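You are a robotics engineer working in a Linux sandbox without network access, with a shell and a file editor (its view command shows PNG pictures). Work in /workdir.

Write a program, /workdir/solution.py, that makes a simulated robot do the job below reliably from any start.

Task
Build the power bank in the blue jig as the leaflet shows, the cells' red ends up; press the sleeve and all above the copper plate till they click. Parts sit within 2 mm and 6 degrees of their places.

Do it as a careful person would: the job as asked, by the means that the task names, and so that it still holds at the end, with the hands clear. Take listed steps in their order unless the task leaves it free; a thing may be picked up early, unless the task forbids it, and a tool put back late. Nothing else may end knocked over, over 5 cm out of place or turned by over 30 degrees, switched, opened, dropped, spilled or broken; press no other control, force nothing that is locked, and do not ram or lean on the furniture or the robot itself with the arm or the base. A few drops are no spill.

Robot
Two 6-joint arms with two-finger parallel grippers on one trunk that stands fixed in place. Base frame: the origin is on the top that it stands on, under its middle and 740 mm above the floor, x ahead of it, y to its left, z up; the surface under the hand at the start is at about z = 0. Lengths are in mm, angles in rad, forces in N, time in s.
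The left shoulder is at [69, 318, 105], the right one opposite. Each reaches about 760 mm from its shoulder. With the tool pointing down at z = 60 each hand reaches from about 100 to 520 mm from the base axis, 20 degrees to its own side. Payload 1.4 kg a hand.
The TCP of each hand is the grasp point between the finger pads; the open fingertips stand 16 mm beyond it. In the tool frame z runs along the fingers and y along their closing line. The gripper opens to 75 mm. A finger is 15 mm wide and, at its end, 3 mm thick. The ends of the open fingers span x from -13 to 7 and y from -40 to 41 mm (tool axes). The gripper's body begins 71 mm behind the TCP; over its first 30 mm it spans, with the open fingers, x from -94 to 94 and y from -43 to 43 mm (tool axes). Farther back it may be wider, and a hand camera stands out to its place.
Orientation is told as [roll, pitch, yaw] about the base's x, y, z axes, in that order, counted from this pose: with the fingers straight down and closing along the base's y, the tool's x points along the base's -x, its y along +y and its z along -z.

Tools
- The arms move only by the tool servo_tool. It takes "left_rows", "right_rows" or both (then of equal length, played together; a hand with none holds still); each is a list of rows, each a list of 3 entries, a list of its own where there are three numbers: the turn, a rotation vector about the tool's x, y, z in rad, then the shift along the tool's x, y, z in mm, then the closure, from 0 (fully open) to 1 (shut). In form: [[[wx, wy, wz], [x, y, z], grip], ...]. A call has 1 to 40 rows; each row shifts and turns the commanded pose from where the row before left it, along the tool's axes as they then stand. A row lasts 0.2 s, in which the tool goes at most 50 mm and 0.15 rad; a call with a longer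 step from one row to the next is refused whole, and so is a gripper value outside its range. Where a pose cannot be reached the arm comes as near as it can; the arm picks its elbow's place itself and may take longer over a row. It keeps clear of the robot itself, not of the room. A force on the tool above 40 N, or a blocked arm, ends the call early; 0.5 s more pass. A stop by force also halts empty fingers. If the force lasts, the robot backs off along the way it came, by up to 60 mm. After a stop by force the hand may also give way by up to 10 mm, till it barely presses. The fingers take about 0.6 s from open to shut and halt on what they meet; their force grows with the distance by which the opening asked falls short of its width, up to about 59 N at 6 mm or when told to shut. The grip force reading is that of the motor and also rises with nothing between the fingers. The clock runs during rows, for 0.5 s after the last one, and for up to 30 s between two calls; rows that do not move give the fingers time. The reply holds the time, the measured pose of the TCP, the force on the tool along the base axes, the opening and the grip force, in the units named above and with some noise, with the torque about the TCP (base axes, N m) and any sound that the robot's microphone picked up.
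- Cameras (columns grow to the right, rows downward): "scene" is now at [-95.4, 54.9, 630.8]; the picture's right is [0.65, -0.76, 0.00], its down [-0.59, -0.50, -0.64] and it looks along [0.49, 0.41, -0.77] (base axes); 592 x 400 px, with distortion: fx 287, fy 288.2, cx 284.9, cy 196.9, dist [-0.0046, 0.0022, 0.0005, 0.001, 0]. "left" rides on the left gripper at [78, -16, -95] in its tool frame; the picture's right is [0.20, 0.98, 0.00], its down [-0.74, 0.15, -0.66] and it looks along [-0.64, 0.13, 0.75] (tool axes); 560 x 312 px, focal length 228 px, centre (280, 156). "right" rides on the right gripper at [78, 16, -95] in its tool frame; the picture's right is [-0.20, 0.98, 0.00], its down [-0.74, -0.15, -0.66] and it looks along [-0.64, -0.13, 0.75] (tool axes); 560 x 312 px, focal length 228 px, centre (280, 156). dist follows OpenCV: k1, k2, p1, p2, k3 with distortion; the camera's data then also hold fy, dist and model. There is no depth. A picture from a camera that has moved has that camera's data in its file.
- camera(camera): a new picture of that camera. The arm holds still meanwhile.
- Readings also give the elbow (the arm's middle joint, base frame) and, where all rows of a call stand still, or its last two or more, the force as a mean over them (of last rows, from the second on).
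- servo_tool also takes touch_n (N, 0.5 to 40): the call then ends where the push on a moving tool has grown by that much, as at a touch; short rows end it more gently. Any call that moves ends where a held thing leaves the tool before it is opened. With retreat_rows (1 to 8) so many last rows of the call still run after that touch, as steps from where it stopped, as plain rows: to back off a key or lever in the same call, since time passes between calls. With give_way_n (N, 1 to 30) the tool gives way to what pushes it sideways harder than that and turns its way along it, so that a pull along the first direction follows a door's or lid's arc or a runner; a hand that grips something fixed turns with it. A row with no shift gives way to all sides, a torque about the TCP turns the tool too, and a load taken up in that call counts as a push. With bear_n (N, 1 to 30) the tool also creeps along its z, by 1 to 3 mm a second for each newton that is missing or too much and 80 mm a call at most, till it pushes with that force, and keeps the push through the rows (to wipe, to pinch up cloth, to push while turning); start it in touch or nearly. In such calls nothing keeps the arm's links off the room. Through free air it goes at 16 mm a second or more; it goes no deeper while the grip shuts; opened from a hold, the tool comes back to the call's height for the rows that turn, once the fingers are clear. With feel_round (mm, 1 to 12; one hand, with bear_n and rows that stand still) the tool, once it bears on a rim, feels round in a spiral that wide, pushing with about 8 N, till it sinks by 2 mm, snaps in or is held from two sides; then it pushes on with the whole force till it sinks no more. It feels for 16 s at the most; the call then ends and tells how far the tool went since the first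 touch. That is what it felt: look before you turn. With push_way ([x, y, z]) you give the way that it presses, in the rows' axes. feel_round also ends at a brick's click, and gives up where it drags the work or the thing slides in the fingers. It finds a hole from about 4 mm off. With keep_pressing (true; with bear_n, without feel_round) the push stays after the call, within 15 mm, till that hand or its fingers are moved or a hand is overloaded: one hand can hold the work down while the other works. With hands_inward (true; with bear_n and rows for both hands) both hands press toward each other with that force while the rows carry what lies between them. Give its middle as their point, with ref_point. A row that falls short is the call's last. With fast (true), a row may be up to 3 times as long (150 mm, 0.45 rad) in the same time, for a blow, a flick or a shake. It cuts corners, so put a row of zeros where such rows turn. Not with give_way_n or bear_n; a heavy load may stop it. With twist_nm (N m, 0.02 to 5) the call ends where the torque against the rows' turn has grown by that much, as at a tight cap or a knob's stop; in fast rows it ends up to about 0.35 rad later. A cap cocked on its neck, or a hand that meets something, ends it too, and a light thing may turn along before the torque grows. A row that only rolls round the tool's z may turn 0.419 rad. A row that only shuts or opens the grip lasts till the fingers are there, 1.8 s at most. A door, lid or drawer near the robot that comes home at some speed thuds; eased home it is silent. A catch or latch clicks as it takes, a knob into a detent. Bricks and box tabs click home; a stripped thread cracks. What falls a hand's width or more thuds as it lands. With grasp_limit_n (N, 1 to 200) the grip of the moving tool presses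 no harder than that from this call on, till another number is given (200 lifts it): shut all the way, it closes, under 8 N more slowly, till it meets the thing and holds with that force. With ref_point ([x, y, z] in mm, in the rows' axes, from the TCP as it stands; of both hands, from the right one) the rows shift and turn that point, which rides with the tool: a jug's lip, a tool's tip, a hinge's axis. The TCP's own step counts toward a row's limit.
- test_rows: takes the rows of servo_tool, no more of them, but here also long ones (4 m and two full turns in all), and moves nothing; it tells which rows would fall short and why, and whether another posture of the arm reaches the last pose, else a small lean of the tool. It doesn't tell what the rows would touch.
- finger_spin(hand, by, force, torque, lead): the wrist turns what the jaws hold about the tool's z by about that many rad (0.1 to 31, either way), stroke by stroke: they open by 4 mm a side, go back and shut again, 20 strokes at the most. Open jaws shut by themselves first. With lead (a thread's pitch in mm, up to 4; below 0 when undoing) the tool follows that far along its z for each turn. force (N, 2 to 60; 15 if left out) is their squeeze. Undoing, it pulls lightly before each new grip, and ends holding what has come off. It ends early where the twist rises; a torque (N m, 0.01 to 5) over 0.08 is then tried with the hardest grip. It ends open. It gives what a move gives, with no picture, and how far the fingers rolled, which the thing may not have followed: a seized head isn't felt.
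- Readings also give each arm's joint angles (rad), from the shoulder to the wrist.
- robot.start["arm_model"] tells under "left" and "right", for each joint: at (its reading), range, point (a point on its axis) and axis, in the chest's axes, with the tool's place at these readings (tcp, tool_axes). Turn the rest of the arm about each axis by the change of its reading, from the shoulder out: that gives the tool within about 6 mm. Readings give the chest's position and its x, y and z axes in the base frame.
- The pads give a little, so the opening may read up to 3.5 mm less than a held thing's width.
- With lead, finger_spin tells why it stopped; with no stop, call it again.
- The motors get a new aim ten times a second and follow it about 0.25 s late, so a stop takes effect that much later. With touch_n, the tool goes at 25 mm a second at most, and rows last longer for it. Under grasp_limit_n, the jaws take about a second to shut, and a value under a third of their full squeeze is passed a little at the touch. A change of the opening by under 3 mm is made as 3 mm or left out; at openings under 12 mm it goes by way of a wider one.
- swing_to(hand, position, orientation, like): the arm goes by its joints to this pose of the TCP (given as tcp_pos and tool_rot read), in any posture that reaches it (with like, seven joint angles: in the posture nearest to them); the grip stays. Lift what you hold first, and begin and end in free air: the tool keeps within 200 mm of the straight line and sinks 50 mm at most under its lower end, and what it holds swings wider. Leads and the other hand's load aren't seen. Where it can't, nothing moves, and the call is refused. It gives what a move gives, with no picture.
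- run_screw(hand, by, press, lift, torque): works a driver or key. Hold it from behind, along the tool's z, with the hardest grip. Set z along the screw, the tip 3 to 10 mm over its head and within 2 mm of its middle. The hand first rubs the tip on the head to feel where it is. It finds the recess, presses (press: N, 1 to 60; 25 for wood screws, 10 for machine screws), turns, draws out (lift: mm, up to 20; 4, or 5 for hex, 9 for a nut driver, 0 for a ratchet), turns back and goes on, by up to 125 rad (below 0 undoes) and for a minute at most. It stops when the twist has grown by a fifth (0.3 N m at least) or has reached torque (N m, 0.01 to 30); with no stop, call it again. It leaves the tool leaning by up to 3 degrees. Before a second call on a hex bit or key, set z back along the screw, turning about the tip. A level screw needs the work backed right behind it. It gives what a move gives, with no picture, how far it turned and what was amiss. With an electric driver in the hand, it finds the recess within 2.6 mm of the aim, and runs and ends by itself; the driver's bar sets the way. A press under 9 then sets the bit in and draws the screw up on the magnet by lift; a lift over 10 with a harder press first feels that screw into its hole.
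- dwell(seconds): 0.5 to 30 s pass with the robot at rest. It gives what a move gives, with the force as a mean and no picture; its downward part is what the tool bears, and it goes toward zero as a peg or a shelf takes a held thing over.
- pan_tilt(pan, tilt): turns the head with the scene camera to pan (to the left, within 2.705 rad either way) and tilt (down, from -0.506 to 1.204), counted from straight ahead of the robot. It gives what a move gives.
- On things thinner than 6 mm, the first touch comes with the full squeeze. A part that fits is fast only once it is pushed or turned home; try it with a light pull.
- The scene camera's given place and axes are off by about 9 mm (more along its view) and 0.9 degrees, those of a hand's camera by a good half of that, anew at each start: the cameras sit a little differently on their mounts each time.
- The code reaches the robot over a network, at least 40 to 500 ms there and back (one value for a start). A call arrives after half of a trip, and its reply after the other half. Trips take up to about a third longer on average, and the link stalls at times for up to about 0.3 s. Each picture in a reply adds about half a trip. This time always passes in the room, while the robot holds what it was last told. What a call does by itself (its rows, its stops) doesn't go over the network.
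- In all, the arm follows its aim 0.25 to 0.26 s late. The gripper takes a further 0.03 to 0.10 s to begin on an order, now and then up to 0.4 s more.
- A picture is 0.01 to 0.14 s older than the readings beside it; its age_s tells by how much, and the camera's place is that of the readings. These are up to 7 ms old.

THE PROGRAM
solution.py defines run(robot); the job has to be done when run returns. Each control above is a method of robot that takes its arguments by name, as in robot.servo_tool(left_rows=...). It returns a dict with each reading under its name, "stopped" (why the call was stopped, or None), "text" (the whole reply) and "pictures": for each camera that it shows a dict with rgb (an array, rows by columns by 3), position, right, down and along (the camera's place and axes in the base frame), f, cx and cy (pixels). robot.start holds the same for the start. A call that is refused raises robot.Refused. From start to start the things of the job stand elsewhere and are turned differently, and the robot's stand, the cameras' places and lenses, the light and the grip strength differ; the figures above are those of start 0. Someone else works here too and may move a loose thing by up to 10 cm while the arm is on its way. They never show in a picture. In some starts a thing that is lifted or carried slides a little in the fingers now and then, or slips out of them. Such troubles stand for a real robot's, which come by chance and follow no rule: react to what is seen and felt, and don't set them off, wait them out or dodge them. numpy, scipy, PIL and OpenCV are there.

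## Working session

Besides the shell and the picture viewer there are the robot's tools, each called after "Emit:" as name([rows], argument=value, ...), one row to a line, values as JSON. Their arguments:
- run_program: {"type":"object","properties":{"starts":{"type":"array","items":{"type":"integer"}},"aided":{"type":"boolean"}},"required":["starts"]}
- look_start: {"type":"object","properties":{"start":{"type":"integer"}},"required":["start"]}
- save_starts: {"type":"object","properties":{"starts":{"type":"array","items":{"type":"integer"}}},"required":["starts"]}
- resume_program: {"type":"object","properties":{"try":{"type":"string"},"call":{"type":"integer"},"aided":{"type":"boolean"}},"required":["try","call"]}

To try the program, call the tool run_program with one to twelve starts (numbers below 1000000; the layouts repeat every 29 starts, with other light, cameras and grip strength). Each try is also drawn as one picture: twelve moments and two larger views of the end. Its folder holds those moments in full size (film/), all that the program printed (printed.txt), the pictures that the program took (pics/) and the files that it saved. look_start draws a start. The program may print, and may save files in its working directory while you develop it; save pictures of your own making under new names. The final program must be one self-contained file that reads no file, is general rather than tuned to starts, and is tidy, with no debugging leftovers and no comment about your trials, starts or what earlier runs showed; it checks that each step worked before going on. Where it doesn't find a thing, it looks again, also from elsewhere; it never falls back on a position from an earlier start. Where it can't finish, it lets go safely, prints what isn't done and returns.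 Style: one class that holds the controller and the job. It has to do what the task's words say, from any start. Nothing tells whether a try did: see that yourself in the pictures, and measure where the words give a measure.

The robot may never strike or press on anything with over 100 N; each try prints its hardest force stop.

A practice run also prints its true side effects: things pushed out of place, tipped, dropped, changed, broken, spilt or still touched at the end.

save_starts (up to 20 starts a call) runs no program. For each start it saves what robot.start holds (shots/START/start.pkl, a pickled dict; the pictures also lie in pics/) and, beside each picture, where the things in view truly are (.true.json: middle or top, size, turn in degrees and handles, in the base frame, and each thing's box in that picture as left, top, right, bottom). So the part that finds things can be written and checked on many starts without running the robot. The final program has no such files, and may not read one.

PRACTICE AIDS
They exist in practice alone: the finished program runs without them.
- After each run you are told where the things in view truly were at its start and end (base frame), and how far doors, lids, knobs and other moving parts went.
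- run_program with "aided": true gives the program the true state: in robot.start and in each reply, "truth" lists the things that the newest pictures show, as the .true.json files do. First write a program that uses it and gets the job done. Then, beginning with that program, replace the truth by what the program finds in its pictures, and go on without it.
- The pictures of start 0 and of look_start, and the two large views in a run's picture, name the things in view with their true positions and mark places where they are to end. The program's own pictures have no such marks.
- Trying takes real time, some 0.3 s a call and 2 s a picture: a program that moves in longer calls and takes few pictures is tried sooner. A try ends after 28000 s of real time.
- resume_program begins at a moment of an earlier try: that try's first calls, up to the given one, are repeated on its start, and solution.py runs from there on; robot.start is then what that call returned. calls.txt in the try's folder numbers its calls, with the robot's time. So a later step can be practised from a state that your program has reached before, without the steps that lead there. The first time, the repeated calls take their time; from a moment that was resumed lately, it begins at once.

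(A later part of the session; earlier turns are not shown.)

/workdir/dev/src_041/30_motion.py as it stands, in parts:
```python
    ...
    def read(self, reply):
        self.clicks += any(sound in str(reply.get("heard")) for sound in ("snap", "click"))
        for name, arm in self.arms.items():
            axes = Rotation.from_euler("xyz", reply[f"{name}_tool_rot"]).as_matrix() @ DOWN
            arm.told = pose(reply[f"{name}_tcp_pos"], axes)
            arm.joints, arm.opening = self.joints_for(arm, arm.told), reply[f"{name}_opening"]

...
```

```bash
cd /workdir && cat src/50_hands.py | sed -n 330,560p; cat src/00_head.py
```

```text
    @staticmethod
    def spiral(radii, height):
        """Shifts along a level spiral that takes one turn from each radius to the next."""
        turns = np.arange(1, 8 * len(radii) - 7) / 8
        radius = np.interp(turns, np.arange(len(radii)), radii)
        angles = 2 * np.pi * turns
        return np.c_[radius * np.cos(angles), radius * np.sin(angles), np.full(len(turns), height)]

    def rub(self, arm, tool, rim, level):
        """Rubs the load round on the rim of its seat, which it touches at some level, till it has clearly sunk in."""
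        for radii in RUBS:
            on_rim = max(rim - 2.5, level - 2) < self.height_over(arm, tool) < rim + 4
            if not on_rim or not self.bear(arm, tool, self.spiral(radii, level + 0.3)):
                break
            self.say("    rub", radii[-1], gap(tool, self.tool_at(arm, arm.joints))[2:] * [57, 1, 1, 1] - [0, 0, 0, rim])

    def let_go(self, arm, opening):
        """Opens the fingers on a part that hardly bears any more; returns its name and pose."""
        self.relax(arm, 0.6 * LIGHT * (arm.held[0] == "port cover"))
        name, place = arm.held[0], self.tool_at(arm, arm.joints) @ arm.held[1]
        self.set_fingers(arm, opening)
        arm.held = None
        return name, place

    def put_down(self, arm, place, opening):
        """Sets the held part down at a pose and enters it there; False if it could not be done."""
        if not self.hover(arm, place @ inverse(arm.held[1])) or not self.holds(arm):
            self.say("  NOWAY")
            self.failures.append((arm.name, place @ inverse(arm.held[1])))
            return False
        self.sight_load(self.look(arm), arm)
        tool, level = place @ inverse(arm.held[1]), np.inf
        tool = raised(tool, max(-self.room_under(arm, tool), 0))
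        if self.sink(arm, raised(tool, 9)) and self.holds(arm):
            level = self.touch(arm, tool, 0.5)
            level = self.touch(arm, tool, level - 1) if level < -2 else level
        self.say("  put", level)
        if level > 11 or not self.holds(arm):
            self.failures.append((arm.name, tool))
            self.rise(arm)
            return False
        name, actual = self.let_go(arm, opening)
        self.add(name, self.rested(name, actual, place[2, 3] * (place[2, 3] > 12 and place[2, 2] > 0.5)),
                 *self.unrest(name))
        self.views = []
        self.rise(arm)
        return True

    def set_aside(self, plan):
        """Frees the hand of a part that did not get to its place: where it came from, else on a free spot."""
        arm, origin = plan.arm, plan.origin
        if not self.holds(arm) or self.put_down(arm, origin, plan.pick.opening):
            return
        rest = pose(-self.middle(Record(name=plan.thing.name, pose=origin)) * (1, 1, 0)
                    - Z * self.level_of(plan.thing.name, origin)) @ origin
        places = [(cost, flat(*point, 0, k * np.pi / 6) @ rest)
                  for cost, point in self.free_spots(plan.thing) for k in range(12)]
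        for _ in range(3):
            put = self.best_put(arm, plan.grasp, places, self.obstacles(arm), 15, 0, PLAN_LIMIT)
            if put.cost == np.inf or not self.holds(arm) or self.put_down(arm, put.place, put.opening):
                break
        self.release(arm)

    def release(self, arm):
        """Lowers a part that is still in the hand as far as it can go, right there, and lets go of it."""
        if self.holds(arm):
            self.say("  ABANDON")
            tool, boxes = self.tool_at(arm, arm.joints), self.obstacles(arm)
            while (lower := self.reach(arm, raised(tool, -2), 0.0)) is not None and self.room(arm, lower, boxes) > 0:
                tool = raised(tool, -2)
            self.glide(arm, tool, 6)
            self.dropped.add(arm.held[0])
            self.forget(Record(pose=self.let_go(arm, arm.opening + 12)[1]))
            self.rise(arm)

    # ------------------------------------------------------------------ seating

    def sight_stack(self, view, others):
        """The jig's pose as a view shows it by the parts on it, which have some play."""
        back = inverse(self.jig.pose)
        parts = [(part.name, back @ part.pose) for part in self.stack]
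        others = others + self.before(view, parts, self.jig.pose,
                                      [(other.name, other.pose) for other in self.loose()], 5)
        whole = self.fit(view, parts, self.jig.pose, self.doubt_in(view, self.jig) + spread(0.1, 0.3, 0.7, 0.3),
                         others, widths=(3, 2, 1, 0.6))
        own = self.fit(view, parts[1:] or parts, whole.pose, spread(0.1, 0.6, 0.8, 0.3), others)
        self.say("  stack", whole.score, whole.count, gap(self.jig.pose, whole.pose) * [57, 57, 57, 1, 1, 1], own.score, own.count, gap(whole.pose, own.pose)[2:] * [57, 1, 1, 1])
        return own

    def aim(self, arm, offset):
        """The tool's pose that puts the held part at an offset from the jig, by a new picture."""
        view = self.look(arm)
        self.sight_load(view, arm)
        stack = self.sight_stack(view, [(arm.held[0], view.tool @ arm.held[1])])
        self.show(view, [stack], "aim " + arm.held[0])
        return stack.pose @ offset @ inverse(arm.held[1])

    def confined(self, arm, tool, offset):
        """Whether a picture shows the held part over its seat while the hand tugs it sideways."""
        level, way = self.height_over(arm, tool) + 0.3, unit(tool[:3, 0] * 0.6 + tool[:3, 1]) * (1, 1, 0)
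        self.bear(arm, tool, [way * shift + Z * level for shift in (3, 6, 9, 9)], 0.7 * LIGHT)
        miss = gap(self.aim(arm, offset), self.tool_at(arm, arm.joints))[3:]
        self.say("  tug", miss)
        self.bear(arm, tool, [way * shift + Z * level for shift in (4, 0)])
        return norm(miss[:2]) < 3

    def reseat_load(self, arm, height):
        """Corrects a small load's place by a felt height, along the line of sight, on which a picture tells little."""
        tool = self.tool_at(arm, arm.joints)
        ray = arm.taken[:3, 3] - arm.mount[:3, 3]
        arm.taken = pose(-ray * np.clip(height, -7, 7) / (tool[2, :3] @ ray)) @ arm.taken

    def insert(self, arm, tool, offset, width, dabbing):
        """One attempt to bring the held part home from just over its seat; whether it worked."""
        name, part, heard = arm.held[0], PARTS[arm.held[0]], self.clicks
        stop = min(self.stop_over(arm, tool, width, self.obstacles(arm)), part.entry - 1.5)
        level = self.dab(arm, tool, offset) if dabbing else self.touch(arm, tool, part.entry + 0.5)
        self.say("    touch", gap(tool, self.tool_at(arm, arm.joints))[2:] * [57, 1, 1, 1] - [0, 0, 0, part.entry])
        self.rub(arm, tool, part.entry, level)
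        for force in (1, 1.5, 2.5) if part.entry - stop > 4.5 else ():
            level = self.height_over(arm, tool)
            if not stop + 1.5 < level < part.entry - 1.2:
                break
            depths = np.linspace(level, stop + 2 * (stop > 7), int((level - stop) / 5) + 2)
            self.bear(arm, tool, np.vstack([np.outer(depths, Z), self.spiral((4, 0), depths[-1])]), force * LIGHT)
        level = self.height_over(arm, tool)
        self.say("  down", stop, level)
        if not self.holds(arm):
            return False
        if self.small(name):
            if self.clicks == heard and not (level < part.entry + 4 and self.press(arm, 24)):
                on_rim = -1.5 - 2 * (name == "button") < level - part.entry < 1.5
                self.reseat_load(arm, 0 if on_rim else level - part.entry)
            return self.clicks > heard
        if level > part.entry + 4:
            return False
        if part.click and name != "port cover":
            return self.clicks > heard or self.press(arm)
        if name in ("cell", "copper plate"):
            return level < 0.6 * part.entry
        return self.confined(arm, tool, offset)

    def work_in(self, plan, offset):
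        """Brings the held part from above the stack into its seat, in several attempts; whether it is there."""
        arm, name = plan.arm, plan.thing.name
        part, tool = PARTS[name], self.aim(arm, offset)
        aside = self.jig.pose[:3, :3] @ (2, np.copysign(3, offset[1, 3]), 0) * (name == "cell")
        if aside.any():
            self.glide(arm, pose(aside + Z * self.height_over(arm, tool)) @ tool)
        self.sink(arm, pose(aside + Z * (part.entry + 6)) @ tool)
        for number, yaw in enumerate(YAW_TRIALS if part.turns else (0, 0, 0)):
            if not self.holds(arm):
                break
            turned = offset @ flat(0, 0, 0, yaw)
            tool = self.aim(arm, turned)
            self.mark("aimed " + name)
            if self.insert(arm, tool, turned, plan.grasp.width, number % 2):
                return True
            self.say("  AGAIN", name)
            self.relax(arm)
            self.glide(arm, raised(tool, max(self.height_over(arm, tool), part.entry) + 7), 4)
        return False

    def push_cover(self, arm, tool):
        """Presses the port cover home with shut fingers: it is too low to be pressed while it is held."""
        top = raised(tool, self.models["port cover"].top - PARTS["port cover"].tip)
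        self.set_fingers(arm, 0)
        self.sink(arm, raised(top, 9))
        for _ in range(2):
            if self.touch(arm, top, 2) < 8 and self.press(arm):
                break
        self.rise(arm, self.stack_top() + 20)
        self.set_fingers(arm, 40)

    def seat(self, plan, seat):
        """Brings the held part to its seat, presses it if it is to click, and lets go; False if it is not there."""
        arm, name, heard = plan.arm, plan.thing.name, self.clicks
        part, offset = PARTS[name], inverse(self.jig.pose) @ seat
        if (not self.hover(arm, raised(seat @ inverse(arm.held[1]), part.entry + 6), self.stack_top() + 18)
                or not self.holds(arm)):
            self.say("  NOWAY")
            self.failures.append((arm.name, seat @ plan.grasp.tool))
            return False
        home, tool = self.work_in(plan, offset), self.tool_at(arm, arm.joints)
        if not home and self.holds(arm):
            plan.refused = True
            self.rise(arm, self.stack_top() + 12)
            return False
        if home:
            self.let_go(arm, plan.put.opening)
        thing = self.add(name, seat, built=True)
        self.rise(arm, max(self.stack_top(), seat[2, 3] + self.models[name].top) + 12)
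        miss = self.check(arm, thing, 0 if home else self.models[name].fair)
        if name == "port cover" and home and self.in_place(miss) and self.clicks == heard:
            self.push_cover(arm, tool)
            miss = self.check(arm, thing, 0)
        if self.in_place(miss) and (self.clicks > heard or not part.click):
            self.stack.append(thing)
            return True
        self.say("  NOT SEATED", name, miss)
        self.forget(thing)
        if miss is not None:
            place = nudge(seat, np.r_[miss[:5], max(miss[5], part.entry)])
            self.add(name, flat(*place[:3, 3], yaw_of(place)), *self.unrest(name))
        return False

    @staticmethod
    def in_place(miss):
        return miss is not None and norm(miss[:2]) < 0.13 and norm(miss[3:5]) < 3.5 and -4 < miss[5] < 5.5

    def check(self, arm, thing, least):
        """How far a part that has left the hand is from its seat, by up to three views; None if none shows it."""
        parts, miss = [(thing.name, np.eye(4))], None
        for number in range(3):
            if number and not self.go_round(arm, thing, arm.joints):
                break
            view = self.look(arm)
            moved = self.sight_stack(view, [(thing.name, thing.pose)]).pose @ inverse(self.jig.pose)
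            others, seat = [(part.name, moved @ part.pose) for part in self.stack], moved @ thing.pose
            near = self.fit(view, parts, seat, spread(2, 2, 1, 3), others, widths=(3, 2, 1, 0.6))
            near = self.grade(view, parts, near, others)
            far = self.locate(view, parts, seat, spread(4, 4, 4, 4), 9, 0.08 * (not self.small(thing.name)), others)
            found = far if far.score > near.score + 0.2 else near
            self.say("  check", found.score, found.quality, found.count, gap(seat, found.pose) * [57, 57, 57, 1, 1, 1], far.score)
            self.show(view, [found], "check " + thing.name)
            if found.score > 0.25 and found.quality >= least:
                miss = gap(seat, found.pose)
                if self.in_place(miss):
                    break
        return miss
"""Builds the power bank in the blue jig, as its leaflet shows.

The arms' readings are some degrees off, so the program first calibrates each arm on
pictures of the jig. From then on it finds every part by fitting a model of its edges
to the hand camera's picture, and guides part and seat together by the same means.
Lengths are in mm, angles in rad, poses are 4 x 4 matrices in the base frame.
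"""
import itertools
from types import SimpleNamespace as Record

import cv2
import numpy as np
from scipy.spatial.transform import Rotation

X, Y, Z = np.eye(3)
DOWN = np.diag([-1.0, 1.0, -1.0])
SIDE = {"left": -1, "right": 1}
JOINT_LOW = np.array([-2.583, -1.535, 0.4, -1.535, 0.035, -2.059])
JOINT_HIGH = np.array([3.019, 2.059, 3.054, 1.535, 3.106, 2.059])
LINKS = np.array([[20, 0, 0], [0, 0, 264], [-60, 0, 245], [0, 0, 74], [0, 0, 0], [44, 0, 166.35]])
# An arm's errors: six joint offsets, four joints' sag under the hand, the whole arm's shift,
# the camera's turn and the camera's shift.
ERRORS = 19
ERROR_MEAN = np.r_[np.zeros(6), np.radians([0.12, 0, 0.5, 0.5]), np.zeros(9)]
ERROR_SPREAD = np.r_[np.radians([1.5, 1.5, 1.5, 3, 2.5, 2.5, 0.1, 0.1, 0.15, 0.25]), 13, 10, 8,
                     np.radians([0.5] * 3), 5, 5, 5]
JOINT_PLAY = np.radians([0.11, 0.08, 0.08, 0.1, 0.1, 0.1])
PARK = np.array([0, -0.45, 1.05, 1.3, 1.57, 0])
CRUISE = 80  # above every loose thing
FRICTION = np.radians(0.2)  # by which a joint trails its command
STIFFNESS = np.array([80, 80, 80, 10, 10, 10]) * 1000  # N mm to the rad


def turn(vector):
    return cv2.Rodrigues(np.asarray(vector, float))[0]


def turn_of(matrix):
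    return Rotation.from_matrix(matrix[:3, :3]).as_rotvec()


def pose(place=(0, 0, 0), axes=np.eye(3)):
    matrix = np.eye(4)
    matrix[:3, :3], matrix[:3, 3] = axes, place
    return matrix


def flat(x, y, z=0.0, yaw=0.0):
    return pose((x, y, z), turn(Z * yaw))


def raised(matrix, height):
    return pose(Z * height) @ matrix


def inverse(matrix):
    return pose(-matrix[:3, :3].T @ matrix[:3, 3], matrix[:3, :3].T)


def carry(matrix, points):
    return np.asarray(points) @ matrix[:3, :3].T + matrix[:3, 3]


def nudge(matrix, twist):
    """Turns a pose about its own origin by twist[:3] and shifts it by twist[3:]."""
    return pose(matrix[:3, 3] + twist[3:], turn(twist[:3]) @ matrix[:3, :3])


def gap(first, second):
    """The twist that nudges the first pose onto the second."""
    return np.r_[turn_of(second[:3, :3] @ first[:3, :3].T), second[:3, 3] - first[:3, 3]]


def yaw_of(matrix):
    return np.arctan2(matrix[1, 0], matrix[0, 0])


def wrap(angle, period=2 * np.pi):
    return (angle + period / 2) % period - period / 2


def norm(vectors):
    return np.sqrt(np.einsum("...i,...i", vectors, vectors, dtype=float))


def unit(vectors):
    return vectors / (norm(vectors)[..., None] + 1e-12)


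def spread(tilt, yaw, across, height):
    """Covariance of a twist, from standard deviations in degrees and mm."""
    return np.diag(np.r_[np.radians([tilt, tilt, yaw]), across, across, height] ** 2)


def block(colour, length, width, low, high, x=0.0, y=0.0, corner=0.0, kind="solid"):
    """One layer of a shape: a rounded rectangle that is solid, a hole or only a mark."""
    return Record(colour=colour, length=length, width=width, low=low, high=high, x=x, y=y,
                  corner=corner, kind=kind)


def disc(colour, diameter, low, high, x=0.0, y=0.0, kind="solid"):
    return block(colour, diameter, diameter, low, high, x, y, diameter / 2, kind)


def mirrored(x, y):
    return sorted({(a * x, b * y) for a in (-1, 1) for b in (-1, 1)})
```

```bash
cd /workdir && ls runs | tail -12; d=$(ls -d runs/042*226*); grep -n -E "NEW indicator|PLAN indicator|MISSED|GONE|RIVAL|BLOCKED|SHIFT|STOP|built " $d/log.txt | cut -c1-190 | tail -60
```

```text
041_start219
041_start220
042_start213
042_start221
042_start222
042_start223
042_start224
042_start225
042_start226
042_start227
042_start228
042_start229
748:SHIFT cell [201.68 -62.92   9.92] ('left', np.float64(26.189311624572717), array([150.  , 155.32,   0.  ]), np.float64(1.0), array([-0.74,  0.  , -0.67]))
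760:  GONE cell
761:  MISSED cell 29.6
782:SHIFT cell [137.31 -66.31   8.95] ('left', np.float64(12.993158219265368), array([150.  , -57.18,   8.9 ]), np.float64(6.123233995736766e-17), array([-1.,  0., -0.]))
790:  RIVAL
791:  MISSED cell 35.5
792:SHIFT cell [200.92 -65.93   7.9 ] ('right', np.float64(34.573260979040946), array([ 165.  , -144.68,    0.  ]), np.float64(1.0), array([-0.74,  0.  , -0.67]))
810:  MISSED cell 29.1
811:SHIFT cell [200.57 -64.18  11.35] ('right', np.float64(31.770396680686957), array([150.  , -24.68,   0.  ]), np.float64(1.0), array([ 0.89,  0.  , -0.45]))
864:== MARK 374 built cell cpu 104 wall 1245 rss 285
900:== MARK 407 built sleeve cpu 106 wall 1352 rss 285
927:== MARK 426 built copper plate cpu 108 wall 1395 rss 285
962:== MARK 454 built board cpu 110 wall 1498 rss 285
963:SHIFT button [121.04 -89.88   5.3 ] ('right', np.float64(11.481445103806326), array([150.  , -86.66,   1.42]), np.float64(0.9563047559630354), array([ 0.89,  0.  , -0.45]))
1012:== MARK 500 built button cpu 117 wall 1592 rss 286
1050:== MARK 532 built torch cpu 121 wall 1705 rss 286
1051:SHIFT indicator [238.02   2.58  28.98] ('left', np.float64(22.243523978710705), array([147.89, -40.9 ,   4.07]), np.float64(0.9135454576426009), array([-0.85,  0.  , -0.53]))
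1058:  BLOCKED
1059:  MISSED indicator 31.4
1060:SHIFT indicator [238.     2.6   28.97] ('left', np.float64(26.830787675572303), array([150.  , -82.92,   2.92]), np.float64(0.9563047559630354), array([ 0.85,  0.  , -0.53]))
1068:  RIVAL
1069:  MISSED indicator 37.4
1070:SHIFT indicator [231.72  21.44  14.66] None
1071:SHIFT indicator [231.72  21.44  11.91] None
1078:  NEW indicator 109 0.06 [257.47 -26.66   8.18] 0.0 []
1082:  NEW indicator 110 0.04 [286.25 -41.87   6.9 ] -1.0 []
1083:  NEW indicator 111 0.06 [282.98 -36.64  12.47] 0.0 [('indicator', 110)]
1094:  NEW indicator 112 0.1 [265.42 -10.91  38.14] 0.0 [('indicator', 111)]
1186:  NEW indicator 114 0.13 [284.64 -28.66  17.3 ] -1.0 []
1202:  NEW indicator 115 0.13 [286.54 -36.54   1.83] 0.0 [('indicator', 114)]
1214:  NEW indicator 116 0.07 [289.85 -63.16  -1.92] 0.0 []
1216:  NEW indicator 118 0.1 [292.54 -82.82   0.2 ] 0.0 []
1272:  NEW indicator 120 0.29 [295.04 -80.95   4.97] 0.0 [('indicator', 118)]
1350:  NEW indicator 125 0.14 [ 96.77 332.05  10.78] 0.0 []
1443:SHIFT indicator [301.39 -82.02  20.83] ('right', np.float64(24.45470252489092), array([150.  , -63.68,  10.  ]), np.float64(6.123233995736766e-17), array([-1.,  0., -0.]))
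1452:  BLOCKED
1453:  MISSED indicator 27.6
1543:  NEW indicator 127 0.09 [288.04 -33.55   4.39] -1.0 [('indicator', 115)]
1557:  NEW indicator 128 0.07 [297.03 -84.11  18.08] 0.0 []
1560:  NEW indicator 129 0.17 [296.93 -51.91  16.13] 0.0 [('indicator', 116)]
1574:  NEW indicator 131 0.1 [298.06 -88.44  18.34] 0.0 [('indicator', 128)]
1611:  NEW indicator 132 0.19 [ 553.87 -184.08    0.9 ] 0.78 []
1684:  NEW indicator 133 0.5 [298.4  -74.06  19.85] 0.0 [('indicator', 131)]
1687:  NEW indicator 134 0.48 [293.65 -40.54  10.56] 0.0 [('indicator', 127), ('indicator', 129)]
1692:SHIFT indicator [304.47 -73.85  20.85] ('left', np.float64(17.60609945414873), array([135.  ,  29.32,  10.  ]), np.float64(6.123233995736766e-17), array([-1.,  0., -0.]))
1711:  MISSED indicator 0.0
1717:SHIFT indicator [300.78 -42.43  23.86] ('right', np.float64(17.176729909327126), array([153.  ,  -4.48,  10.  ]), np.float64(6.123233995736766e-17), array([-1.,  0., -0.]))
1768:  NEW indicator 138 0.11 [280.93 -31.75   9.95] 0.0 []
1854:  NEW indicator 140 0.07 [307.55  26.89   8.96] 0.0 []
1861:  NEW indicator 141 0.08 [ 471.2  -285.38    4.52] 1.0 []
1872:  NEW indicator 143 0.05 [285.68 -34.69   5.51] -1.0 []
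1909:  NEW indicator 148 0.26 [ 470.59 -285.15    5.12] 1.0 [('indicator', 141)]
1910:  NEW indicator 149 0.23 [ 470.73 -284.83    5.62] 1.0 [('indicator', 148)]
1918:  NEW indicator 150 0.44 [ 470.58 -284.91    5.56] 1.0 [('indicator', 149)]
1920:  NEW indicator 151 0.43 [ 470.61 -284.86    5.51] 1.0 [('indicator', 150)]
1921:  NEW indicator 152 0.44 [ 470.54 -284.9     5.52] 1.0 [('indicator', 151)]
1929:PLAN indicator right 5.85 [ 470.46 -284.87    0.  ] [ 0.14  0.   -0.99] 31
1964:== MARK 805 built indicator cpu 287 wall 2740 rss 323
1999:== MARK 831 built top cap cpu 290 wall 2846 rss 323
2033:== MARK 866 built port cover cpu 293 wall 2958 rss 323
```

```bash
cd /workdir && sed -n 245,262p src/40_survey.py; cat src/05_shapes.py | sed -n 1,147p
```

```text
        self.say("  NEW", name, thing.number, proof, self.middle(thing), thing.pose[2, 2], [(o.name, o.number) for o in rivals])
        return True

    def scan(self, view, but=None):
        """Takes from a view all that it tells of the arm's errors and of the things on the table, but for one."""
        things = [thing for thing in self.things if thing not in self.stack[1:] and thing is not but]
        for large in (True, False):
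            self.review(view, [thing for thing in things if (self.models[thing.name].radius > 30) == large])
        self.views = self.views[-17:] + [view]
        self.interest *= 1 - 0.85 * self.coverage(view, self.table, True)
        for name in sorted({*self.missing(), *self.tall(), *(thing.name for thing in view.denied)},
                           key=lambda name: -self.models[name].radius * self.models[name].top):
            self.discover(view, name)
        for kept in self.views:
            self.place_view(kept)
            kept.maps = {key: value for key, value in kept.maps.items() if key == "edges"}
        for first, second in itertools.combinations(self.things, 2):
            if (first.name == second.name and min(first.proof, second.proof) >= 0
# Colours as ranges of log(red / green), log(blue / green) and log brightness against the table.
COLOURS = {
    "blue": ((-0.75, -0.13), (0.10, 0.60), (-1.5, 0.7)),
    "print": ((-0.60, -0.06), (0.04, 0.45), (-1.5, 0.7)),
    "orange": ((0.42, 1.30), (-1.30, -0.33), (-1.5, 0.6)),
    "copper": ((0.31, 1.00), (-0.90, -0.28), (-1.2, 0.6)),
    "green": ((-1.80, -0.22), (-0.65, -0.08), (-1.6, 0.5)),
    "red": ((0.45, 1.80), (-0.60, 0.25), (-2.2, 0.5)),
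    "cyan": ((-1.20, -0.20), (-0.02, 0.30), (-0.6, 1.0)),
    "glass": ((-1.10, 0.15), (-0.15, 0.40), (-3.0, 0.1)),
    "black": ((-0.15, 0.22), (-0.22, 0.20), (-3.0, -0.55)),
    "grey": ((-0.05, 0.07), (-0.07, 0.08), (-1.4, 0.6)),
    "white": ((-0.08, 0.15), (-0.18, 0.08), (0.25, 1.5)),
    "steel": ((-0.12, 0.20), (-0.22, 0.12), (-0.8, 1.5)),
    "yellow": ((-0.05, 0.35), (-1.20, -0.25), (-0.6, 1.5)),
    "slate": ((-0.12, 0.10), (-0.12, 0.15), (-2.0, -0.1)),
    "wood": ((0.10, 0.32), (-0.48, -0.18), (-1.0, 0.6)),
    "paper": ((0.0, 0.14), (-0.18, 0.0), (0.15, 1.5)),
    "glint": ((-0.30, 0.20), (-0.60, 0.25), (0.22, 3.0)),
    "finger": ((-0.20, 0.35), (-0.30, 0.20), (-3.0, -0.40)),
    "gloss": ((-0.30, 0.58), (-0.45, 0.30), (-3.0, -0.62)),
    "lens": ((-0.10, 0.13), (-1.30, -0.36), (-1.0, 1.5)),
}
# The least tint, the sum of the first two, of colours that differ from others by little else.
TINTS = {"red": 0.25, "grey": -0.035, "paper": -0.05, "white": -0.075, "glint": -0.085}
COLOUR_TABLE = np.array([ranges + ((TINTS.get(name, -9), 9),) for name, ranges in COLOURS.items()], np.float32)
NEUTRAL = ("black", "grey", "white", "glint")
GRID = 4  # cells of a height map to the mm
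SPACING = 1.6  # between the samples of an edge
SURE = 0.5  # the proof that settles a thing
LEAFLET_LEAN, LEAFLET_WIDTH = 0.52, 424
BLEED = 0.25  # pixels by which blur may swell or shrink an outline
EDGE = 0.07  # the contrast at which an edge counts by half

# A finger's sections from the tip up: z, front x, back x, inner and outer y from the pad's plane.
FINGER = np.array([[16, 7, -4.9, 0, 2.8], [-10.5, 6.9, -28.2, 0.7, 7.6], [-42, 7, -57.3, 3, 20.6],
                   [-60, 7.5, -90, 3.5, 24], [-71, 8, -94, 3.5, 24]])
HEEL = (-94, -46)  # back x and z of a finger's carriage
TIP = np.array([1.0, 0, 17])  # midway between the fingertips
# Balls that cover the rest of the hand: centre in the tool frame and radius.
PALM = np.array([(x, y, -88, 20) for x in (-74, -42, -10) for y in (-42, -14, 14, 42)]
                + [(78, -14, -95, 19), (78, 14, -95, 19), (40, 0, -110, 22), (0, 0, -120, 25),
                   (-44, 0, -125, 40), (-44, 0, -166, 42)])

# What the robot keeps apart by itself: balls in the left hand, balls in a finger from its pad's plane,
# and rods (two ends and a radius) for the mast, the arms' posts and their feet.
GUARD_HAND = np.array([(88, -20, -108, 11), (-55, 0, -86, 42)])
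GUARD_FINGER = np.array([(8, 2.5, 15, 0), (-6, -3.5, 0, 11), (-10, -3.5, -11, 14),
                         (-84, 14.5, -58, 9), (-50, 6.5, -55, 17), (-3, 12.5, -55, 12)])
GUARD_RODS = np.array([(15, 0, 46, -150, 0, 503, 23), (15, 0, 24, -9, 0, 73, 44)]
                      + [(60, y, 65, 60, y, 117, 41) for y in (-300, 300)]
                      + [(x, y - 89, 40, x, y + 89, 40, 24) for x in (46, 74) for y in (-300, 300)], float)
GUARD_PARKED = np.array([72, 300, 98, -39, 300, 269, 62.0])  # the left upper arm while it is parked

# Each shape stands on z = 0 with its length along x.
SHAPES = {
    "jig": [block("blue", 134.5, 78.0, 0, 10.5, corner=5.0)]
    + [block("blue", 16.0, 4.4, 10.5, 13.5, x, y) for x, y in mirrored(47.1, 31.2)]
    + [block("blue", 4.4, 16.0, 10.5, 13.5, x, y) for x, y in mirrored(53.1, 25.1)]
    + [disc("steel", 5.4, 11.7, 11.7, x, y, "mark") for x, y in mirrored(62.2, 33.2)],
    "bottom cap": [block("orange", 100, 56, 0, 6.0, corner=3.8),
                   block("orange", 90.0, 46.0, 2.3, 6.0, kind="hole")]
    + [block("orange", 2.2, 47.0, 6.0, 10.2, x, y) for x, y in mirrored(46.1, 0)]
    + [block("orange", 28.0, 2.2, 6.0, 10.2, x, y) for x, y in mirrored(31.0, 24.1)],
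    "spring plate": [block("white", 89.0, 45.0, 0, 1.0, corner=2)]
    + [disc("steel", 11.0, 1.5, 1.5, x, y, "mark") for x, y in mirrored(10.8, 10.8) + mirrored(32.4, 10.8)],
    "cell frame": [block("black", 89.0, 45.3, 0, 38.0, corner=1.3)]
    + [disc("black", 19.1, 0, 38.0, x, y, "hole") for x, y in mirrored(10.8, 10.8) + mirrored(32.4, 10.8)]
    + [disc("black", 4.8, 38.0, 74, x, y) for x, y in mirrored(21.6, 0)],
    "cell": [disc("green", 17.8, 0, 65), disc("red", 13.7, 65, 65, kind="mark"),
             disc("steel", 8.0, 65, 65, kind="mark")],
    "sleeve": [block("grey", 100, 56, 0, 62.0, corner=3.9), block("grey", 94.4, 50.4, 62.0, 65.0),
               block("grey", 90.5, 46.5, 0, 65.0, kind="hole")],
    "copper plate": [block("copper", 88.7, 44.7, 0, 1.3, corner=1), block("black", 24.0, 19.9, 1.3, 7.0)]
    + [disc("copper", 5.5, 0, 1.3, x, y, "hole") for x, y in mirrored(21.6, 0)]
    + [disc("steel", 6.9, 1.3, 1.3, x, y, "mark") for x, y in mirrored(32.4, 10.8)]
    + [block("black", 5.4, 20.0, 1.3, 7.0, x, y) for x, y in mirrored(37.8, 0)]
    + [block("black", 2.3, 20.0, 1.3, 9.0, x, y) for x, y in mirrored(42.0, 0)]
    + [block("black", 8.0, 2.3, 1.3, 9.0, x, y) for x, y in mirrored(32.1, 21.5)],
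    "board": [block("print", 80, 40, 0, 1.6, corner=2)]
    + [block("steel", size + wall, size + wall, 1.6, 4.0, x, y, kind=kind)
       for size, x, y in ((21.3, -25.1, 0), (14.3, 5.1, 8.1), (11.3, 11.1, -10.0))
       for wall, kind in ((1.7, "solid"), (0, "hole"))]
    + [block("steel", 5.3, 12.8, 1.6, 10.0, 30.7, y) for y in (-8.0, 8.0)]
    + [block("black", 4.0, 11.5, 10.0, 10.0, 30.7, y, kind="mark") for y in (-8.0, 8.0)],
    "top cap": [block("orange", 100, 56, 0, 25.0, corner=3.8),
                disc("orange", 22.0, 23, 25.0, -25.1, 0, "hole"),
                disc("orange", 14.9, 23, 25.0, 5.1, 8.2, "hole"),
                disc("orange", 11.9, 23, 25.0, 11.1, -9.9, "hole"),
                block("orange", 8.1, 31.2, 23, 25.0, 30.8, 0, kind="hole")],
    "port cover": [block("black", 13.0, 35.0, 5.5, 8.0, corner=3.0), block("black", 7.4, 30.4, 0, 5.5)],
    "indicator": [disc("gloss", 20.0, 0, 12.0), disc("cyan", 15.6, 12.0, 12.0, kind="mark"),
                  disc("glass", 11.2, 12.0, 12.0, kind="mark")],
    "torch": [disc("steel", 13.0, 0, 12.0), disc("yellow", 7.0, 12.0, 12.0, kind="mark")],
    "button": [disc("red", 9.7, 0, 13.6)],
    "rack": [block("wood", 180.0, 88.0, 0, 20.0)]
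    + [disc("wood", 20.1, 2, 20.0, x, y, "hole") for x, y in mirrored(23.0, 23.0) + mirrored(69.0, 23.0)],
    "tray": [block("wood", 180.0, 220.0, 0, 8.0)],
    "next tray": [block("wood", 150.0, 220.0, 0, 8.0)],
    "foot": [block("slate", 70.0, 200.0, 0, 3.0, corner=6.0)]
    + [disc("slate", 6.2, 0, 3.0, x, y, "hole") for x, y in mirrored(20, 50) + mirrored(20, 90)],
    "post": [disc("finger", 84, 0, 400)],
}


def kind_of(turns, level, cues, width, tip, on, seat, entry, click=False):
    """What the job needs to know of a part.

    turns: in how many ways round it fits (0: any); level: the height at which it is kept;
    cues: colour, height and size of the patches that give it away;
    width: across which it is held; tip: the fingertips' height on it;
    on, seat: the part that guides it and its place on that; entry: how deep it is guided."""
    return Record(turns=turns, level=level, cues=cues, width=width, tip=tip, on=on, seat=seat,
                  entry=entry, click=click)


# The parts in the order of the leaflet.
PARTS = {
    "bottom cap": kind_of(2, 0, [("orange", 4, 75)], 56, 1.5, "jig", (0, 0, 12.0), 3.5),
    "spring plate": kind_of(2, 16, [("white", 1, 62)], 45, -1.2, "bottom cap", (0, 0, 2.6), 7.6),
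    "cell frame": kind_of(2, 0, [("black", 25, 80)], 45.3, 20, "bottom cap", (0, 0, 3.7), 6.5),
    "cell": kind_of(0, 0, [("red", 65, 9), ("green", 32, 30)], 18.3, 53, "cell frame", (0, 0, 4.0), 34.0),
    "sleeve": kind_of(2, 0, [("grey", 35, 85)], 56, 40, "bottom cap", (0, 0, 6.0), 4.2, True),
    "copper plate": kind_of(2, 16, [("copper", 1, 50)], 44.7, -1.5, "cell frame", (0, 0, 69.4), 5.6),
    "board": kind_of(1, 16, [("blue", 2, 45)], 40, -2.5, "copper plate", (0, 0, 7.0), 2.4, True),
    "button": kind_of(0, 0, [("red", 7, 12)], 10, 5, "board", (11.1, -10, 1.6), 2.4, True),
    "torch": kind_of(0, 0, [("glint", 12, 10), ("lens", 12, 6)], 13, 4.5, "board", (5.1, 8.1, 1.6), 2.4, True),
    "indicator": kind_of(0, 0, [("cyan", 12, 9), ("black", 7, 18)], 20, 4.5, "board", (-25.1, 0, 1.6), 2.4, True),
    "top cap": kind_of(1, 0, [("orange", 18, 80)], 56, 9, "sleeve", (0, 0, 62.0), 3.6, True),
    "port cover": kind_of(2, 16, [("black", 7, 22)], 13, 4.3, "top cap", (30.8, 0, 19.5), 5.5, True),
}
HOLES = [(x, y, 0) for x in (-32.4, -10.8, 10.8, 32.4) for y in (10.8, -10.8)]  # of the cell frame
BEARERS = ("jig", "bottom cap", "rack", "tray", "foot")  # on which small parts may lie
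# How a top's mark differs in its two tones from the rest of the top, and where both lie as shares of the radius.
MARKS = {"torch": ((0, -1), (0.15, 0.35, 0.65), 0.88), "indicator": ((-1, 0), (0.15, 0.35, 0.65), 0.88),
         "cell": ((0.7, 0), (0.5, 0.6, 0.7), 0.15)}
SMALL = ("button", "torch", "indicator")
GRIP = 55
LIGHT = 2.5  # the force with which a part is rubbed on its seat
RUBS = ((2, 6, 8), (8, 9, 8), (8, 7, 6), (6, 5, 4), (4, 2, 0))  # radii of the turns, call by call
DABS = 8
YAW_TRIALS = np.radians([0, 0, 0.6, -0.6, -1.2, 0.6, 1.2])
PUSHES = (7, 13, 19, 24, 28, 31, 33, 33)
RAISING = {48: 2, 53: 1, 58: 0, 63: 0, 68: 1}  # tilts from a lying part's axis, and what speaks against them
PLAN_LIMIT = 80
```

```bash
cd /workdir && python - <<'E'
import glob,re,numpy as np
rows=[]
for f in sorted(glob.glob('runs/04[02]_*/log.txt')+glob.glob('runs/03[6-9]_*/log.txt')):
    L=open(f).read().split('\n'); name=None; down=None
    for i,l in enumerate(L):
        if l.startswith('PLAN'): name=re.match(r'PLAN (.*?) (left|right)',l).group(1)
        if l.startswith('  down'): down=l.split()[-1]
        if l.startswith('  tug'):
            v=[float(x) for x in re.findall(r'-?\d+\.?\d*',l)]
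            rows.append((name,round(float(np.hypot(*v[:2])),1),round(v[2],1),down))
for n in set(r[0] for r in rows):
    r=sorted(x[1:] for x in rows if x[0]==n)
    print(n,len(r),[x for x in r if x[0]>2.2])
E
```

```text
spring plate 39 [(2.5, 7.3, '7.33'), (3.0, 5.9, '5.56'), (3.2, 6.1, '5.24'), (3.3, 8.3, '7.58'), (3.8, 8.2, '7.63'), (4.0, 10.0, '9.0'), (4.7, 7.9, '8.08'), (5.0, 7.9, '7.26'), (5.4, 8.0, '7.88'), (6.0, 7.7, '7.86'), (7.2, 8.2, '7.23')]
bottom cap 40 [(2.3, 1.7, '0.54'), (2.8, 2.6, '0.86'), (3.3, 1.4, '0.81'), (3.3, 1.6, '0.81'), (3.4, 1.1, '0.71'), (3.4, 1.4, '0.63'), (3.4, 1.8, '0.85'), (3.4, 2.3, '1.25'), (3.5, 1.3, '1.09'), (3.5, 1.5, '1.05'), (3.8, 1.9, '1.52'), (12.2, 5.9, '5.22')]
cell frame 30 [(2.5, -0.0, '0.99'), (2.5, 1.9, '1.02'), (2.6, 1.3, '1.09')]
port cover 31 [(2.4, 0.8, '0.44'), (3.1, 6.3, '5.36'), (4.2, 4.3, '3.92')]
```

```bash
cd /workdir && grep -n "SURE" src/*.py; cat src/08_class.py; cat src/45_plan.py
```

```text
src/05_shapes.py:30:SURE = 0.5  # the proof that settles a thing
src/40_survey.py:21:        names = [thing.name for thing in self.things if thing.proof >= SURE]
src/40_survey.py:101:            if solid and thing.proof >= SURE and not rival and thing not in view.denied:
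src/40_survey.py:431:            doubtful = [thing for thing in self.loose() if thing.proof < SURE and thing.name in self.missing()]
src/60_job.py:6:        if not any(thing.proof >= SURE for thing in self.loose(name)):
src/60_job.py:12:        things = [thing for thing in self.loose(name) if thing.proof >= SURE] or self.loose(name)
class PowerBank:
    """The controller of both arms and the job that they do."""

    def __init__(self, robot):
        self.robot = robot
        self.chance = np.random.default_rng(0)
        self.models = {name: self.model_of(layers) for name, layers in SHAPES.items()}
        self.skin = self.finger_points()
        self.arms = {name: Record(name=name, base=np.array([60.0, -300 * side, 0]), errors=ERROR_MEAN.copy(),
                                  slot=ERRORS * (side > 0), sag=np.zeros(6), slack=np.zeros(6),
                                  grip=0.0, held=None, last=None, studied=False)
                     for name, side in SIDE.items()}
        self.casts, self.views, self.sightings, self.things, self.walls = {}, [], [], [], []
        self.count, self.jig, self.doubt = 0, None, np.diag(np.tile(ERROR_SPREAD, 2) ** 2)
        self.busy, self.table, self.interest = None, np.zeros((0, 3)), np.zeros(0)
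        self.stack, self.failures, self.suspects, self.clicks = [], [], [], 0
        self.dropped, self.button_tried = set(), False
        self.pinched = False  # whether plans may do with less room and with grasps more askew
        self.read(robot.start)
        for name, arm in self.arms.items():
            self.lose_track(arm)
            arm.mount = inverse(arm.told) @ self.view_of(name, robot.start["pictures"][name]).told


    # ------------------------------------------------------------------ planning

    @staticmethod
    def lying(thing):
        return abs(thing.pose[2, 2]) < 0.5

    @staticmethod
    def upended(thing):
        return thing.pose[2, 2] < -0.5

    def swapped(self, name, place):
        """A round part's pose with its ends swapped."""
        return place @ pose(Z * self.models[name].top, DOWN)

    def spins(self, name, place):
        """The poses in which a part is as in this one, for all that is known, and a hand can close on it level."""
        turns = PARTS[name].turns or (24 if abs(place[2, 2]) > 0.97 else 2)
        spins = [place @ flat(0, 0, 0, 2 * np.pi * k / turns) for k in range(turns)]
        if name == "button" and abs(place[2, 2]) < 0.5 and not self.button_tried:
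            spins += [self.swapped(name, spin) for spin in spins]
        return spins

    def starts_of(self, thing):
        """The poses in which a part may be taken, with their cost: a round one yields to fingers that close askew."""
        skews, pivot = [(0, np.zeros(3))], Z * self.models[thing.name].top / 2
        if self.lying(thing):
            skews = [(7 * bool(yaw) + 5 * bool(roll), (yaw, 0, roll))
                     for yaw in (0, -0.35, 0.35) for roll in (0, -0.22, 0.22)]
        elif not PARTS[thing.name].turns and thing.pose[2, 2] > 0.97:
            rolls = {0.21: 10, 0.35: 16} if self.pinched else {0.21: 10} if thing.name in SMALL else {}
            skews += [(cost, X * roll * way) for roll, cost in rolls.items() for way in (-1, 1)]
            pivot = Z * (PARTS[thing.name].tip + 2)
        return [(cost, place @ pose(pivot, turn(skew)) @ pose(-pivot))
                for place in self.spins(thing.name, thing.pose) for cost, skew in skews]

    @staticmethod
    def grasp(place, angle, width, cost):
        """The fingertips at a place on a part, closing along its y and tilted from its z about that line."""
        return Record(tool=place @ pose(axes=turn(Y * angle) @ DOWN) @ pose(-TIP), width=width, cost=cost)

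    def upright_grasps(self, name):
        """Grasps of a part from above, as it stands in the power bank."""
        part = PARTS[name]
        holds = [(flat(0, 0, part.tip, np.pi / 2 * (name == "port cover")), part.width, 0)]
        if name == "bottom cap":
            holds += [(flat(0, y, 2.5), 5, 12) for y in (-25.5, 25.5)]
        if part.turns == 1:
            holds += [(flat(0, 0, part.tip, np.pi), part.width, 0)]
        return [self.grasp(place @ pose(Z * 6 * abs(np.sin(angle))), angle, width, cost + more * (1 + (part.level > 0)))
                for place, width, cost in holds for tilt, more in {0: 0, 8: 0.5, 16: 2, 24: 5, 32: 10}.items()
                for angle in np.radians(sorted({-tilt, tilt}))]

    def outstretched_grasps(self, name):
        """Grasps of a standing round part with the very ends of slanting fingers, for where the hand has no room."""
        part = PARTS[name]
        return [self.grasp(pose((2.5 * np.sign(angle), 0, part.tip + 1.5)), angle, part.width, 12)
                for angle in np.radians([-42, 42 if name == "cell" else 33]) if not part.turns]

    def lying_grasps(self, name, tilts, share=0.6):
        """Grasps of a round part whose x points up or down, at some tilts from its axis."""
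        width, level = PARTS[name].width, share * self.models[name].top if name == "cell" else 7
        return [self.grasp(pose((np.sign(angle) * max(1.3 + 6 * abs(np.cos(angle)) - width / 2, -4), 0, level)),
                           angle, width, cost)
                for tilt, cost in tilts.items() for angle in np.radians([-tilt, tilt])]

    def end_grasps(self, name):
        """Grasps of a lying round part by its ends."""
        depth, top = min(PARTS[name].width / 2 - 2, 5), self.models[name].top
        return [self.grasp(pose((depth - 6 * np.sin(abs(angle)), 0, top / 2), np.c_[-way * Y, way * Z, -X]),
                           angle, top, 3 + 4 * abs(angle))
                for way in (-1, 1) for angle in np.radians([0, -20, 20, -31, 31, -42, 42])]

    def edged(self, thing, grasps):
        """Some grasps, and for a round part that is hemmed in also the same with the fingers' very edges."""
        sides = (0, -3.5, 3.5) if self.pinched and not PARTS[thing.name].turns else (0,)
        up = X if self.lying(thing) else Z
        return [Record(tool=pose(side * np.cross(grasp.tool[:3, 1], up)) @ grasp.tool, width=grasp.width,
                       cost=grasp.cost + 1.5 * abs(side)) for grasp in grasps for side in sides]

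    def strain(self, arm, place, grasp, rise=15):
        """What speaks against an arm's having a grasp on a part at a pose and rising straight from there."""
        tool, postures, margin = place @ grasp.tool, [], 0.011 if self.pinched else 0.03
        if min((carry(tool, PALM[:, :3])[:, 2] - PALM[:, 3]).min(), carry(tool, (HEEL[0], 0, HEEL[1]))[2]) < 0.5:
            return np.inf
        for height in (-4, rise):
            postures.append(self.reach(arm, raised(tool, height), margin, min(grasp.width + 11, 75)))
            if postures[-1] is None:
                return np.inf
        margins = np.minimum(postures - JOINT_LOW, JOINT_HIGH - postures).min(0)
        cramped = 0.15 * max(25 - self.guard(arm, postures[0], grasp.width), 0)
        return (cramped + 10 * np.maximum(0.25 - margins, 0).sum()
                + norm(tool[:3, 3] - arm.base) / 150 + abs(postures[0][5]))

    def clearance(self, arm, tool, opening, boxes, heights):
        """The least room of the empty hand at some heights on its way up from a pose."""
        room = np.inf
        for step in np.diff(heights, prepend=0):
            tool = self.lifted(arm, tool, step, opening)
            if tool is None or room < -7:
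                return min(room, -5)
            balls = self.balls_of(arm, self.reach(arm, tool, 0.0, opening), opening)
            tips = balls[:, 3] + norm(balls[:, :3] - tool[:3, 3]) < 26
            room = min(room, self.distances(boxes, balls).min(), (balls[:, 2] - balls[:, 3] + 5 * tips).min() - 2)
        return room

    def cheapest(self, arm, places, grasp, rise, weigh, limit):
        """The best of a part's poses for a grasp, by their cost, the arm's strain and a dearer weighing."""
        offers = [(cost + self.strain(arm, place, grasp, rise), place) for cost, place in places if cost < limit]
        best = Record(cost=np.inf)
        for number, (cost, place) in enumerate(sorted(offers, key=lambda offer: offer[0])[:120]):
            if cost < min(best.cost, limit) and (number < 40 or best.cost == np.inf):
                more, opening = weigh(place @ grasp.tool)
                more += self.failed(arm, place @ grasp.tool)
                if cost + more < best.cost:
                    best = Record(cost=cost + more, place=place, opening=opening)
        return best

    def weigh_pick(self, arm, tool, width, boxes):
        """What speaks against bringing open fingers down round a width, and the best opening for it."""
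        rooms = {}
        for opening in (min(width + extra, 75) for extra in (17, 11, 7)):
            rooms[opening] = self.clearance(arm, tool, opening, boxes, (2.5, 10, 25, 55, 85))
            if not -7 < rooms[opening] < (opening - width) / 2 - 3.5:
                break
        opening = max(rooms, key=rooms.get)
        return (0.6 * max(6 - rooms[opening], 0) ** 2 if rooms[opening] > 1 else np.inf), opening

    def stop_over(self, arm, tool, width, boxes):
        """How far over a pose the hand has to stay for its fingers to be free of all that stands there."""
        heights = (height for height in np.r_[0:8:1.0, 8:25:2.0]
                   if self.clearance(arm, tool, width + 3, boxes, (height + 0.5,)) > 0.3)
        return next(heights, np.inf)

    def weigh_put(self, arm, tool, width, boxes, slack):
        """What speaks against letting go of a part at most `slack` over its place, and the opening for it."""
        height, opening = self.stop_over(arm, tool, width, boxes) if slack else 0, min(width + (7 if slack else 16), 75)
        heights = height + np.array([4, 15, 40] if slack else [0.5, 15, 50, 85])
        room = self.clearance(arm, tool, opening, boxes, heights) if height <= slack else -1
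        return (0.3 * height + 0.4 * max(4 + 2 * (not slack) - room, 0) ** 2 if room > 0.5 else np.inf), opening

    def failed(self, arm, tool):
        """What speaks against a pose near which the arm has failed before."""
        return sum(6 for name, other in self.failures if name == arm.name
                   and norm(gap(tool, other) * (60, 60, 60, 1, 1, 1)) < 14)

    def best_pick(self, arm, grasp, places, boxes, limit):
        rise = 6 if self.pinched else 15
        return self.cheapest(arm, places, grasp, rise,
                             lambda tool: self.weigh_pick(arm, tool, grasp.width, boxes), limit)

    def best_put(self, arm, grasp, places, boxes, rise, slack, limit):
        return self.cheapest(arm, places, grasp, rise,
                             lambda tool: self.weigh_put(arm, tool, grasp.width, boxes, slack), limit)

    def plan(self, thing, grasps, targets, rise=15, slack=0.0, berth=0.0):
        """The best arm, grasp and pair of poses to take a part to one of some targets, or None."""
        sunk = self.floor_at(thing.name, self.middle(thing)) - self.level_of(thing.name, thing.pose)
        thing.pose = raised(thing.pose, sunk + 1 if self.pinched and sunk > -6 else max(sunk, 0))
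        best, starts = Record(cost=PLAN_LIMIT), self.starts_of(thing)
        for arm in self.arms.values():
            boxes, without = self.obstacles(arm), self.obstacles(arm, [thing], berth)
            for grasp in sorted(grasps, key=lambda grasp: grasp.cost):
                cost = grasp.cost + (arm is not self.busy)
                pick = self.best_pick(arm, grasp, starts, boxes, best.cost - cost - 1)
                put = self.best_put(arm, grasp, targets, without, rise, slack, best.cost - cost - pick.cost)
                if cost + pick.cost + put.cost < best.cost:
                    best = Record(cost=cost + pick.cost + put.cost, thing=thing, arm=arm, grasp=grasp,
                                  pick=pick, put=put, refused=False)
        return best if best.cost < PLAN_LIMIT else None

    def seat_of(self, name, hole=(0, 0, 0)):
        """Where a part belongs, whether or not the parts under it are there yet."""
        base = self.jig.pose if PARTS[name].on == "jig" else self.seat_of(PARTS[name].on)
        return base @ pose(np.add(PARTS[name].seat, hole))

    def stack_top(self):
        return max(thing.pose[2, 3] + self.models[thing.name].top for thing in self.stack)

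    def plan_seating(self, thing, seat, berth=7.0):
        """A plan that takes a part straight to its seat, with room to rub it in, or None."""
        if self.lying(thing) or self.upended(thing):
            return None
        part = PARTS[thing.name]
        rise = max(self.stack_top() - seat[2, 3] if thing.name in ("cell", "sleeve") else 0, part.entry) + 10
        targets = [(0, place) for place in self.spins(thing.name, seat)]
        return self.plan(thing, self.upright_grasps(thing.name), targets, rise, max(part.entry - 1.5, 1), berth)

    def free_spots(self, thing):
        """Some spots of bare table near the jig, well apart, each with what speaks against it."""
        boxes = self.boxes([(other.pose @ place, half, corner) for other in self.things if other is not thing
                            for place, half, corner in self.models[other.name].boxes] + self.fixtures(self.busy))
        room = self.measure(boxes, self.table * (1, 1, 0.3)).min(0) - self.models[thing.name].radius
        away = self.table[:, :2] - self.jig.pose[:2, 3]
        costs = 0.15 * np.maximum(55 - room, 0) + norm(away) / 150 + 10 * self.interest
        spots = []
        for index in np.argsort(costs):
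            point = self.table[index, :2]
            fair = room[index] > 14 and -250 < away[index, 1] < 400 and 110 < point[0] < self.jig.pose[0, 3] + 170
            if fair and len(spots) < 14 and all(norm(point - other) > 44 for _, other in spots):
                spots.append((costs[index], point))
        return spots

    def plan_standing(self, thing):
        """A plan that stands a part on a free spot from which one of the arms can seat it, or None."""
        name, part, lying = thing.name, PARTS[thing.name], self.lying(thing)
        if part.level and name != "port cover" or self.upended(thing):
            return None
        seats = self.spins(name, self.seat_of(name))
        onward = [(arm, grasp, grasp.cost + min(self.strain(arm, seat, grasp, part.entry + 10) for seat in seats))
                  for arm in self.arms.values() for grasp in self.upright_grasps(name) if grasp.cost < 5]
        onward = sorted((way for way in onward if way[2] < np.inf), key=lambda way: way[2])[:6]
        leans = {0: 0, 10: 0.5, 17: 1.5, 24: 5} if lying and name != "cell" else {0: 0}
        targets = []
        for cost, point in self.free_spots(thing):
            yaws = np.arange(12) * np.pi / 6
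            ways = [min((more + self.strain(arm, flat(*point, 0, yaw), grasp) for arm, grasp, more in onward),
                        default=np.inf) for yaw in yaws]
            for index, yaw in enumerate(yaws):
                way = min(ways[index::12] if part.turns == 1 else ways[index % 6::6] if part.turns else ways)
                targets += [(cost + way + more,
                             self.tipped(name, (*point, 0), yaw, np.radians(lean)) @ flat(0, 0, 0, spin))
                            for lean, more in leans.items() for spin in ((0, np.pi) if lean else (0,)) if way < np.inf]
        grasps = (self.lying_grasps(name, RAISING)
                  if lying else self.upright_grasps(name) + self.outstretched_grasps(name))
        return self.plan(thing, self.edged(thing, grasps), targets)

    def plan_laying(self, thing):
        """A plan that lays a lying or upended round part on a free spot where it is easy to raise, or None."""
        name, targets = thing.name, []
        if PARTS[name].turns or thing.pose[2, 2] > 0.5:
            return None
        if self.upended(thing):
            grasps = self.lying_grasps(name, {172: 2, 160: 0, 148: 1, 136: 4})
            if name == "cell":
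                grasps += self.lying_grasps(name, {180 - tilt: cost for tilt, cost in RAISING.items()}, 0.4)
            leans = {90: 0, 104: 0.5, 116: 2} if name in ("button", "torch") else {90: 0}
        else:
            grasps = (self.lying_grasps(name, {90 + tilt: (tilt / 18) ** 2 for tilt in range(-36, 37, 9)})
                      + self.end_grasps(name))
            leans = {90: 0}
        arms = [(arm, self.obstacles(arm, [thing])) for arm in self.arms.values()]
        for (cost, point), yaw in itertools.product(self.free_spots(thing), np.arange(12) * np.pi / 6):
            spins = [(0, spin) for spin in self.spins(name, self.tipped(name, (*point, 0), yaw))]
            way = 9
            for (arm, boxes), grasp in itertools.product(arms, self.lying_grasps(name, {60: 0})):
                way = min(way, self.best_pick(arm, grasp, spins, boxes, way).cost)
            targets += [(cost + way + more, self.tipped(name, (*point, 0), yaw, np.radians(lean)) @ flat(0, 0, 0, spin))
                        for lean, more in leans.items() for spin in (0, np.pi) if way < 9]
        return self.plan(thing, self.edged(thing, grasps), targets)
```

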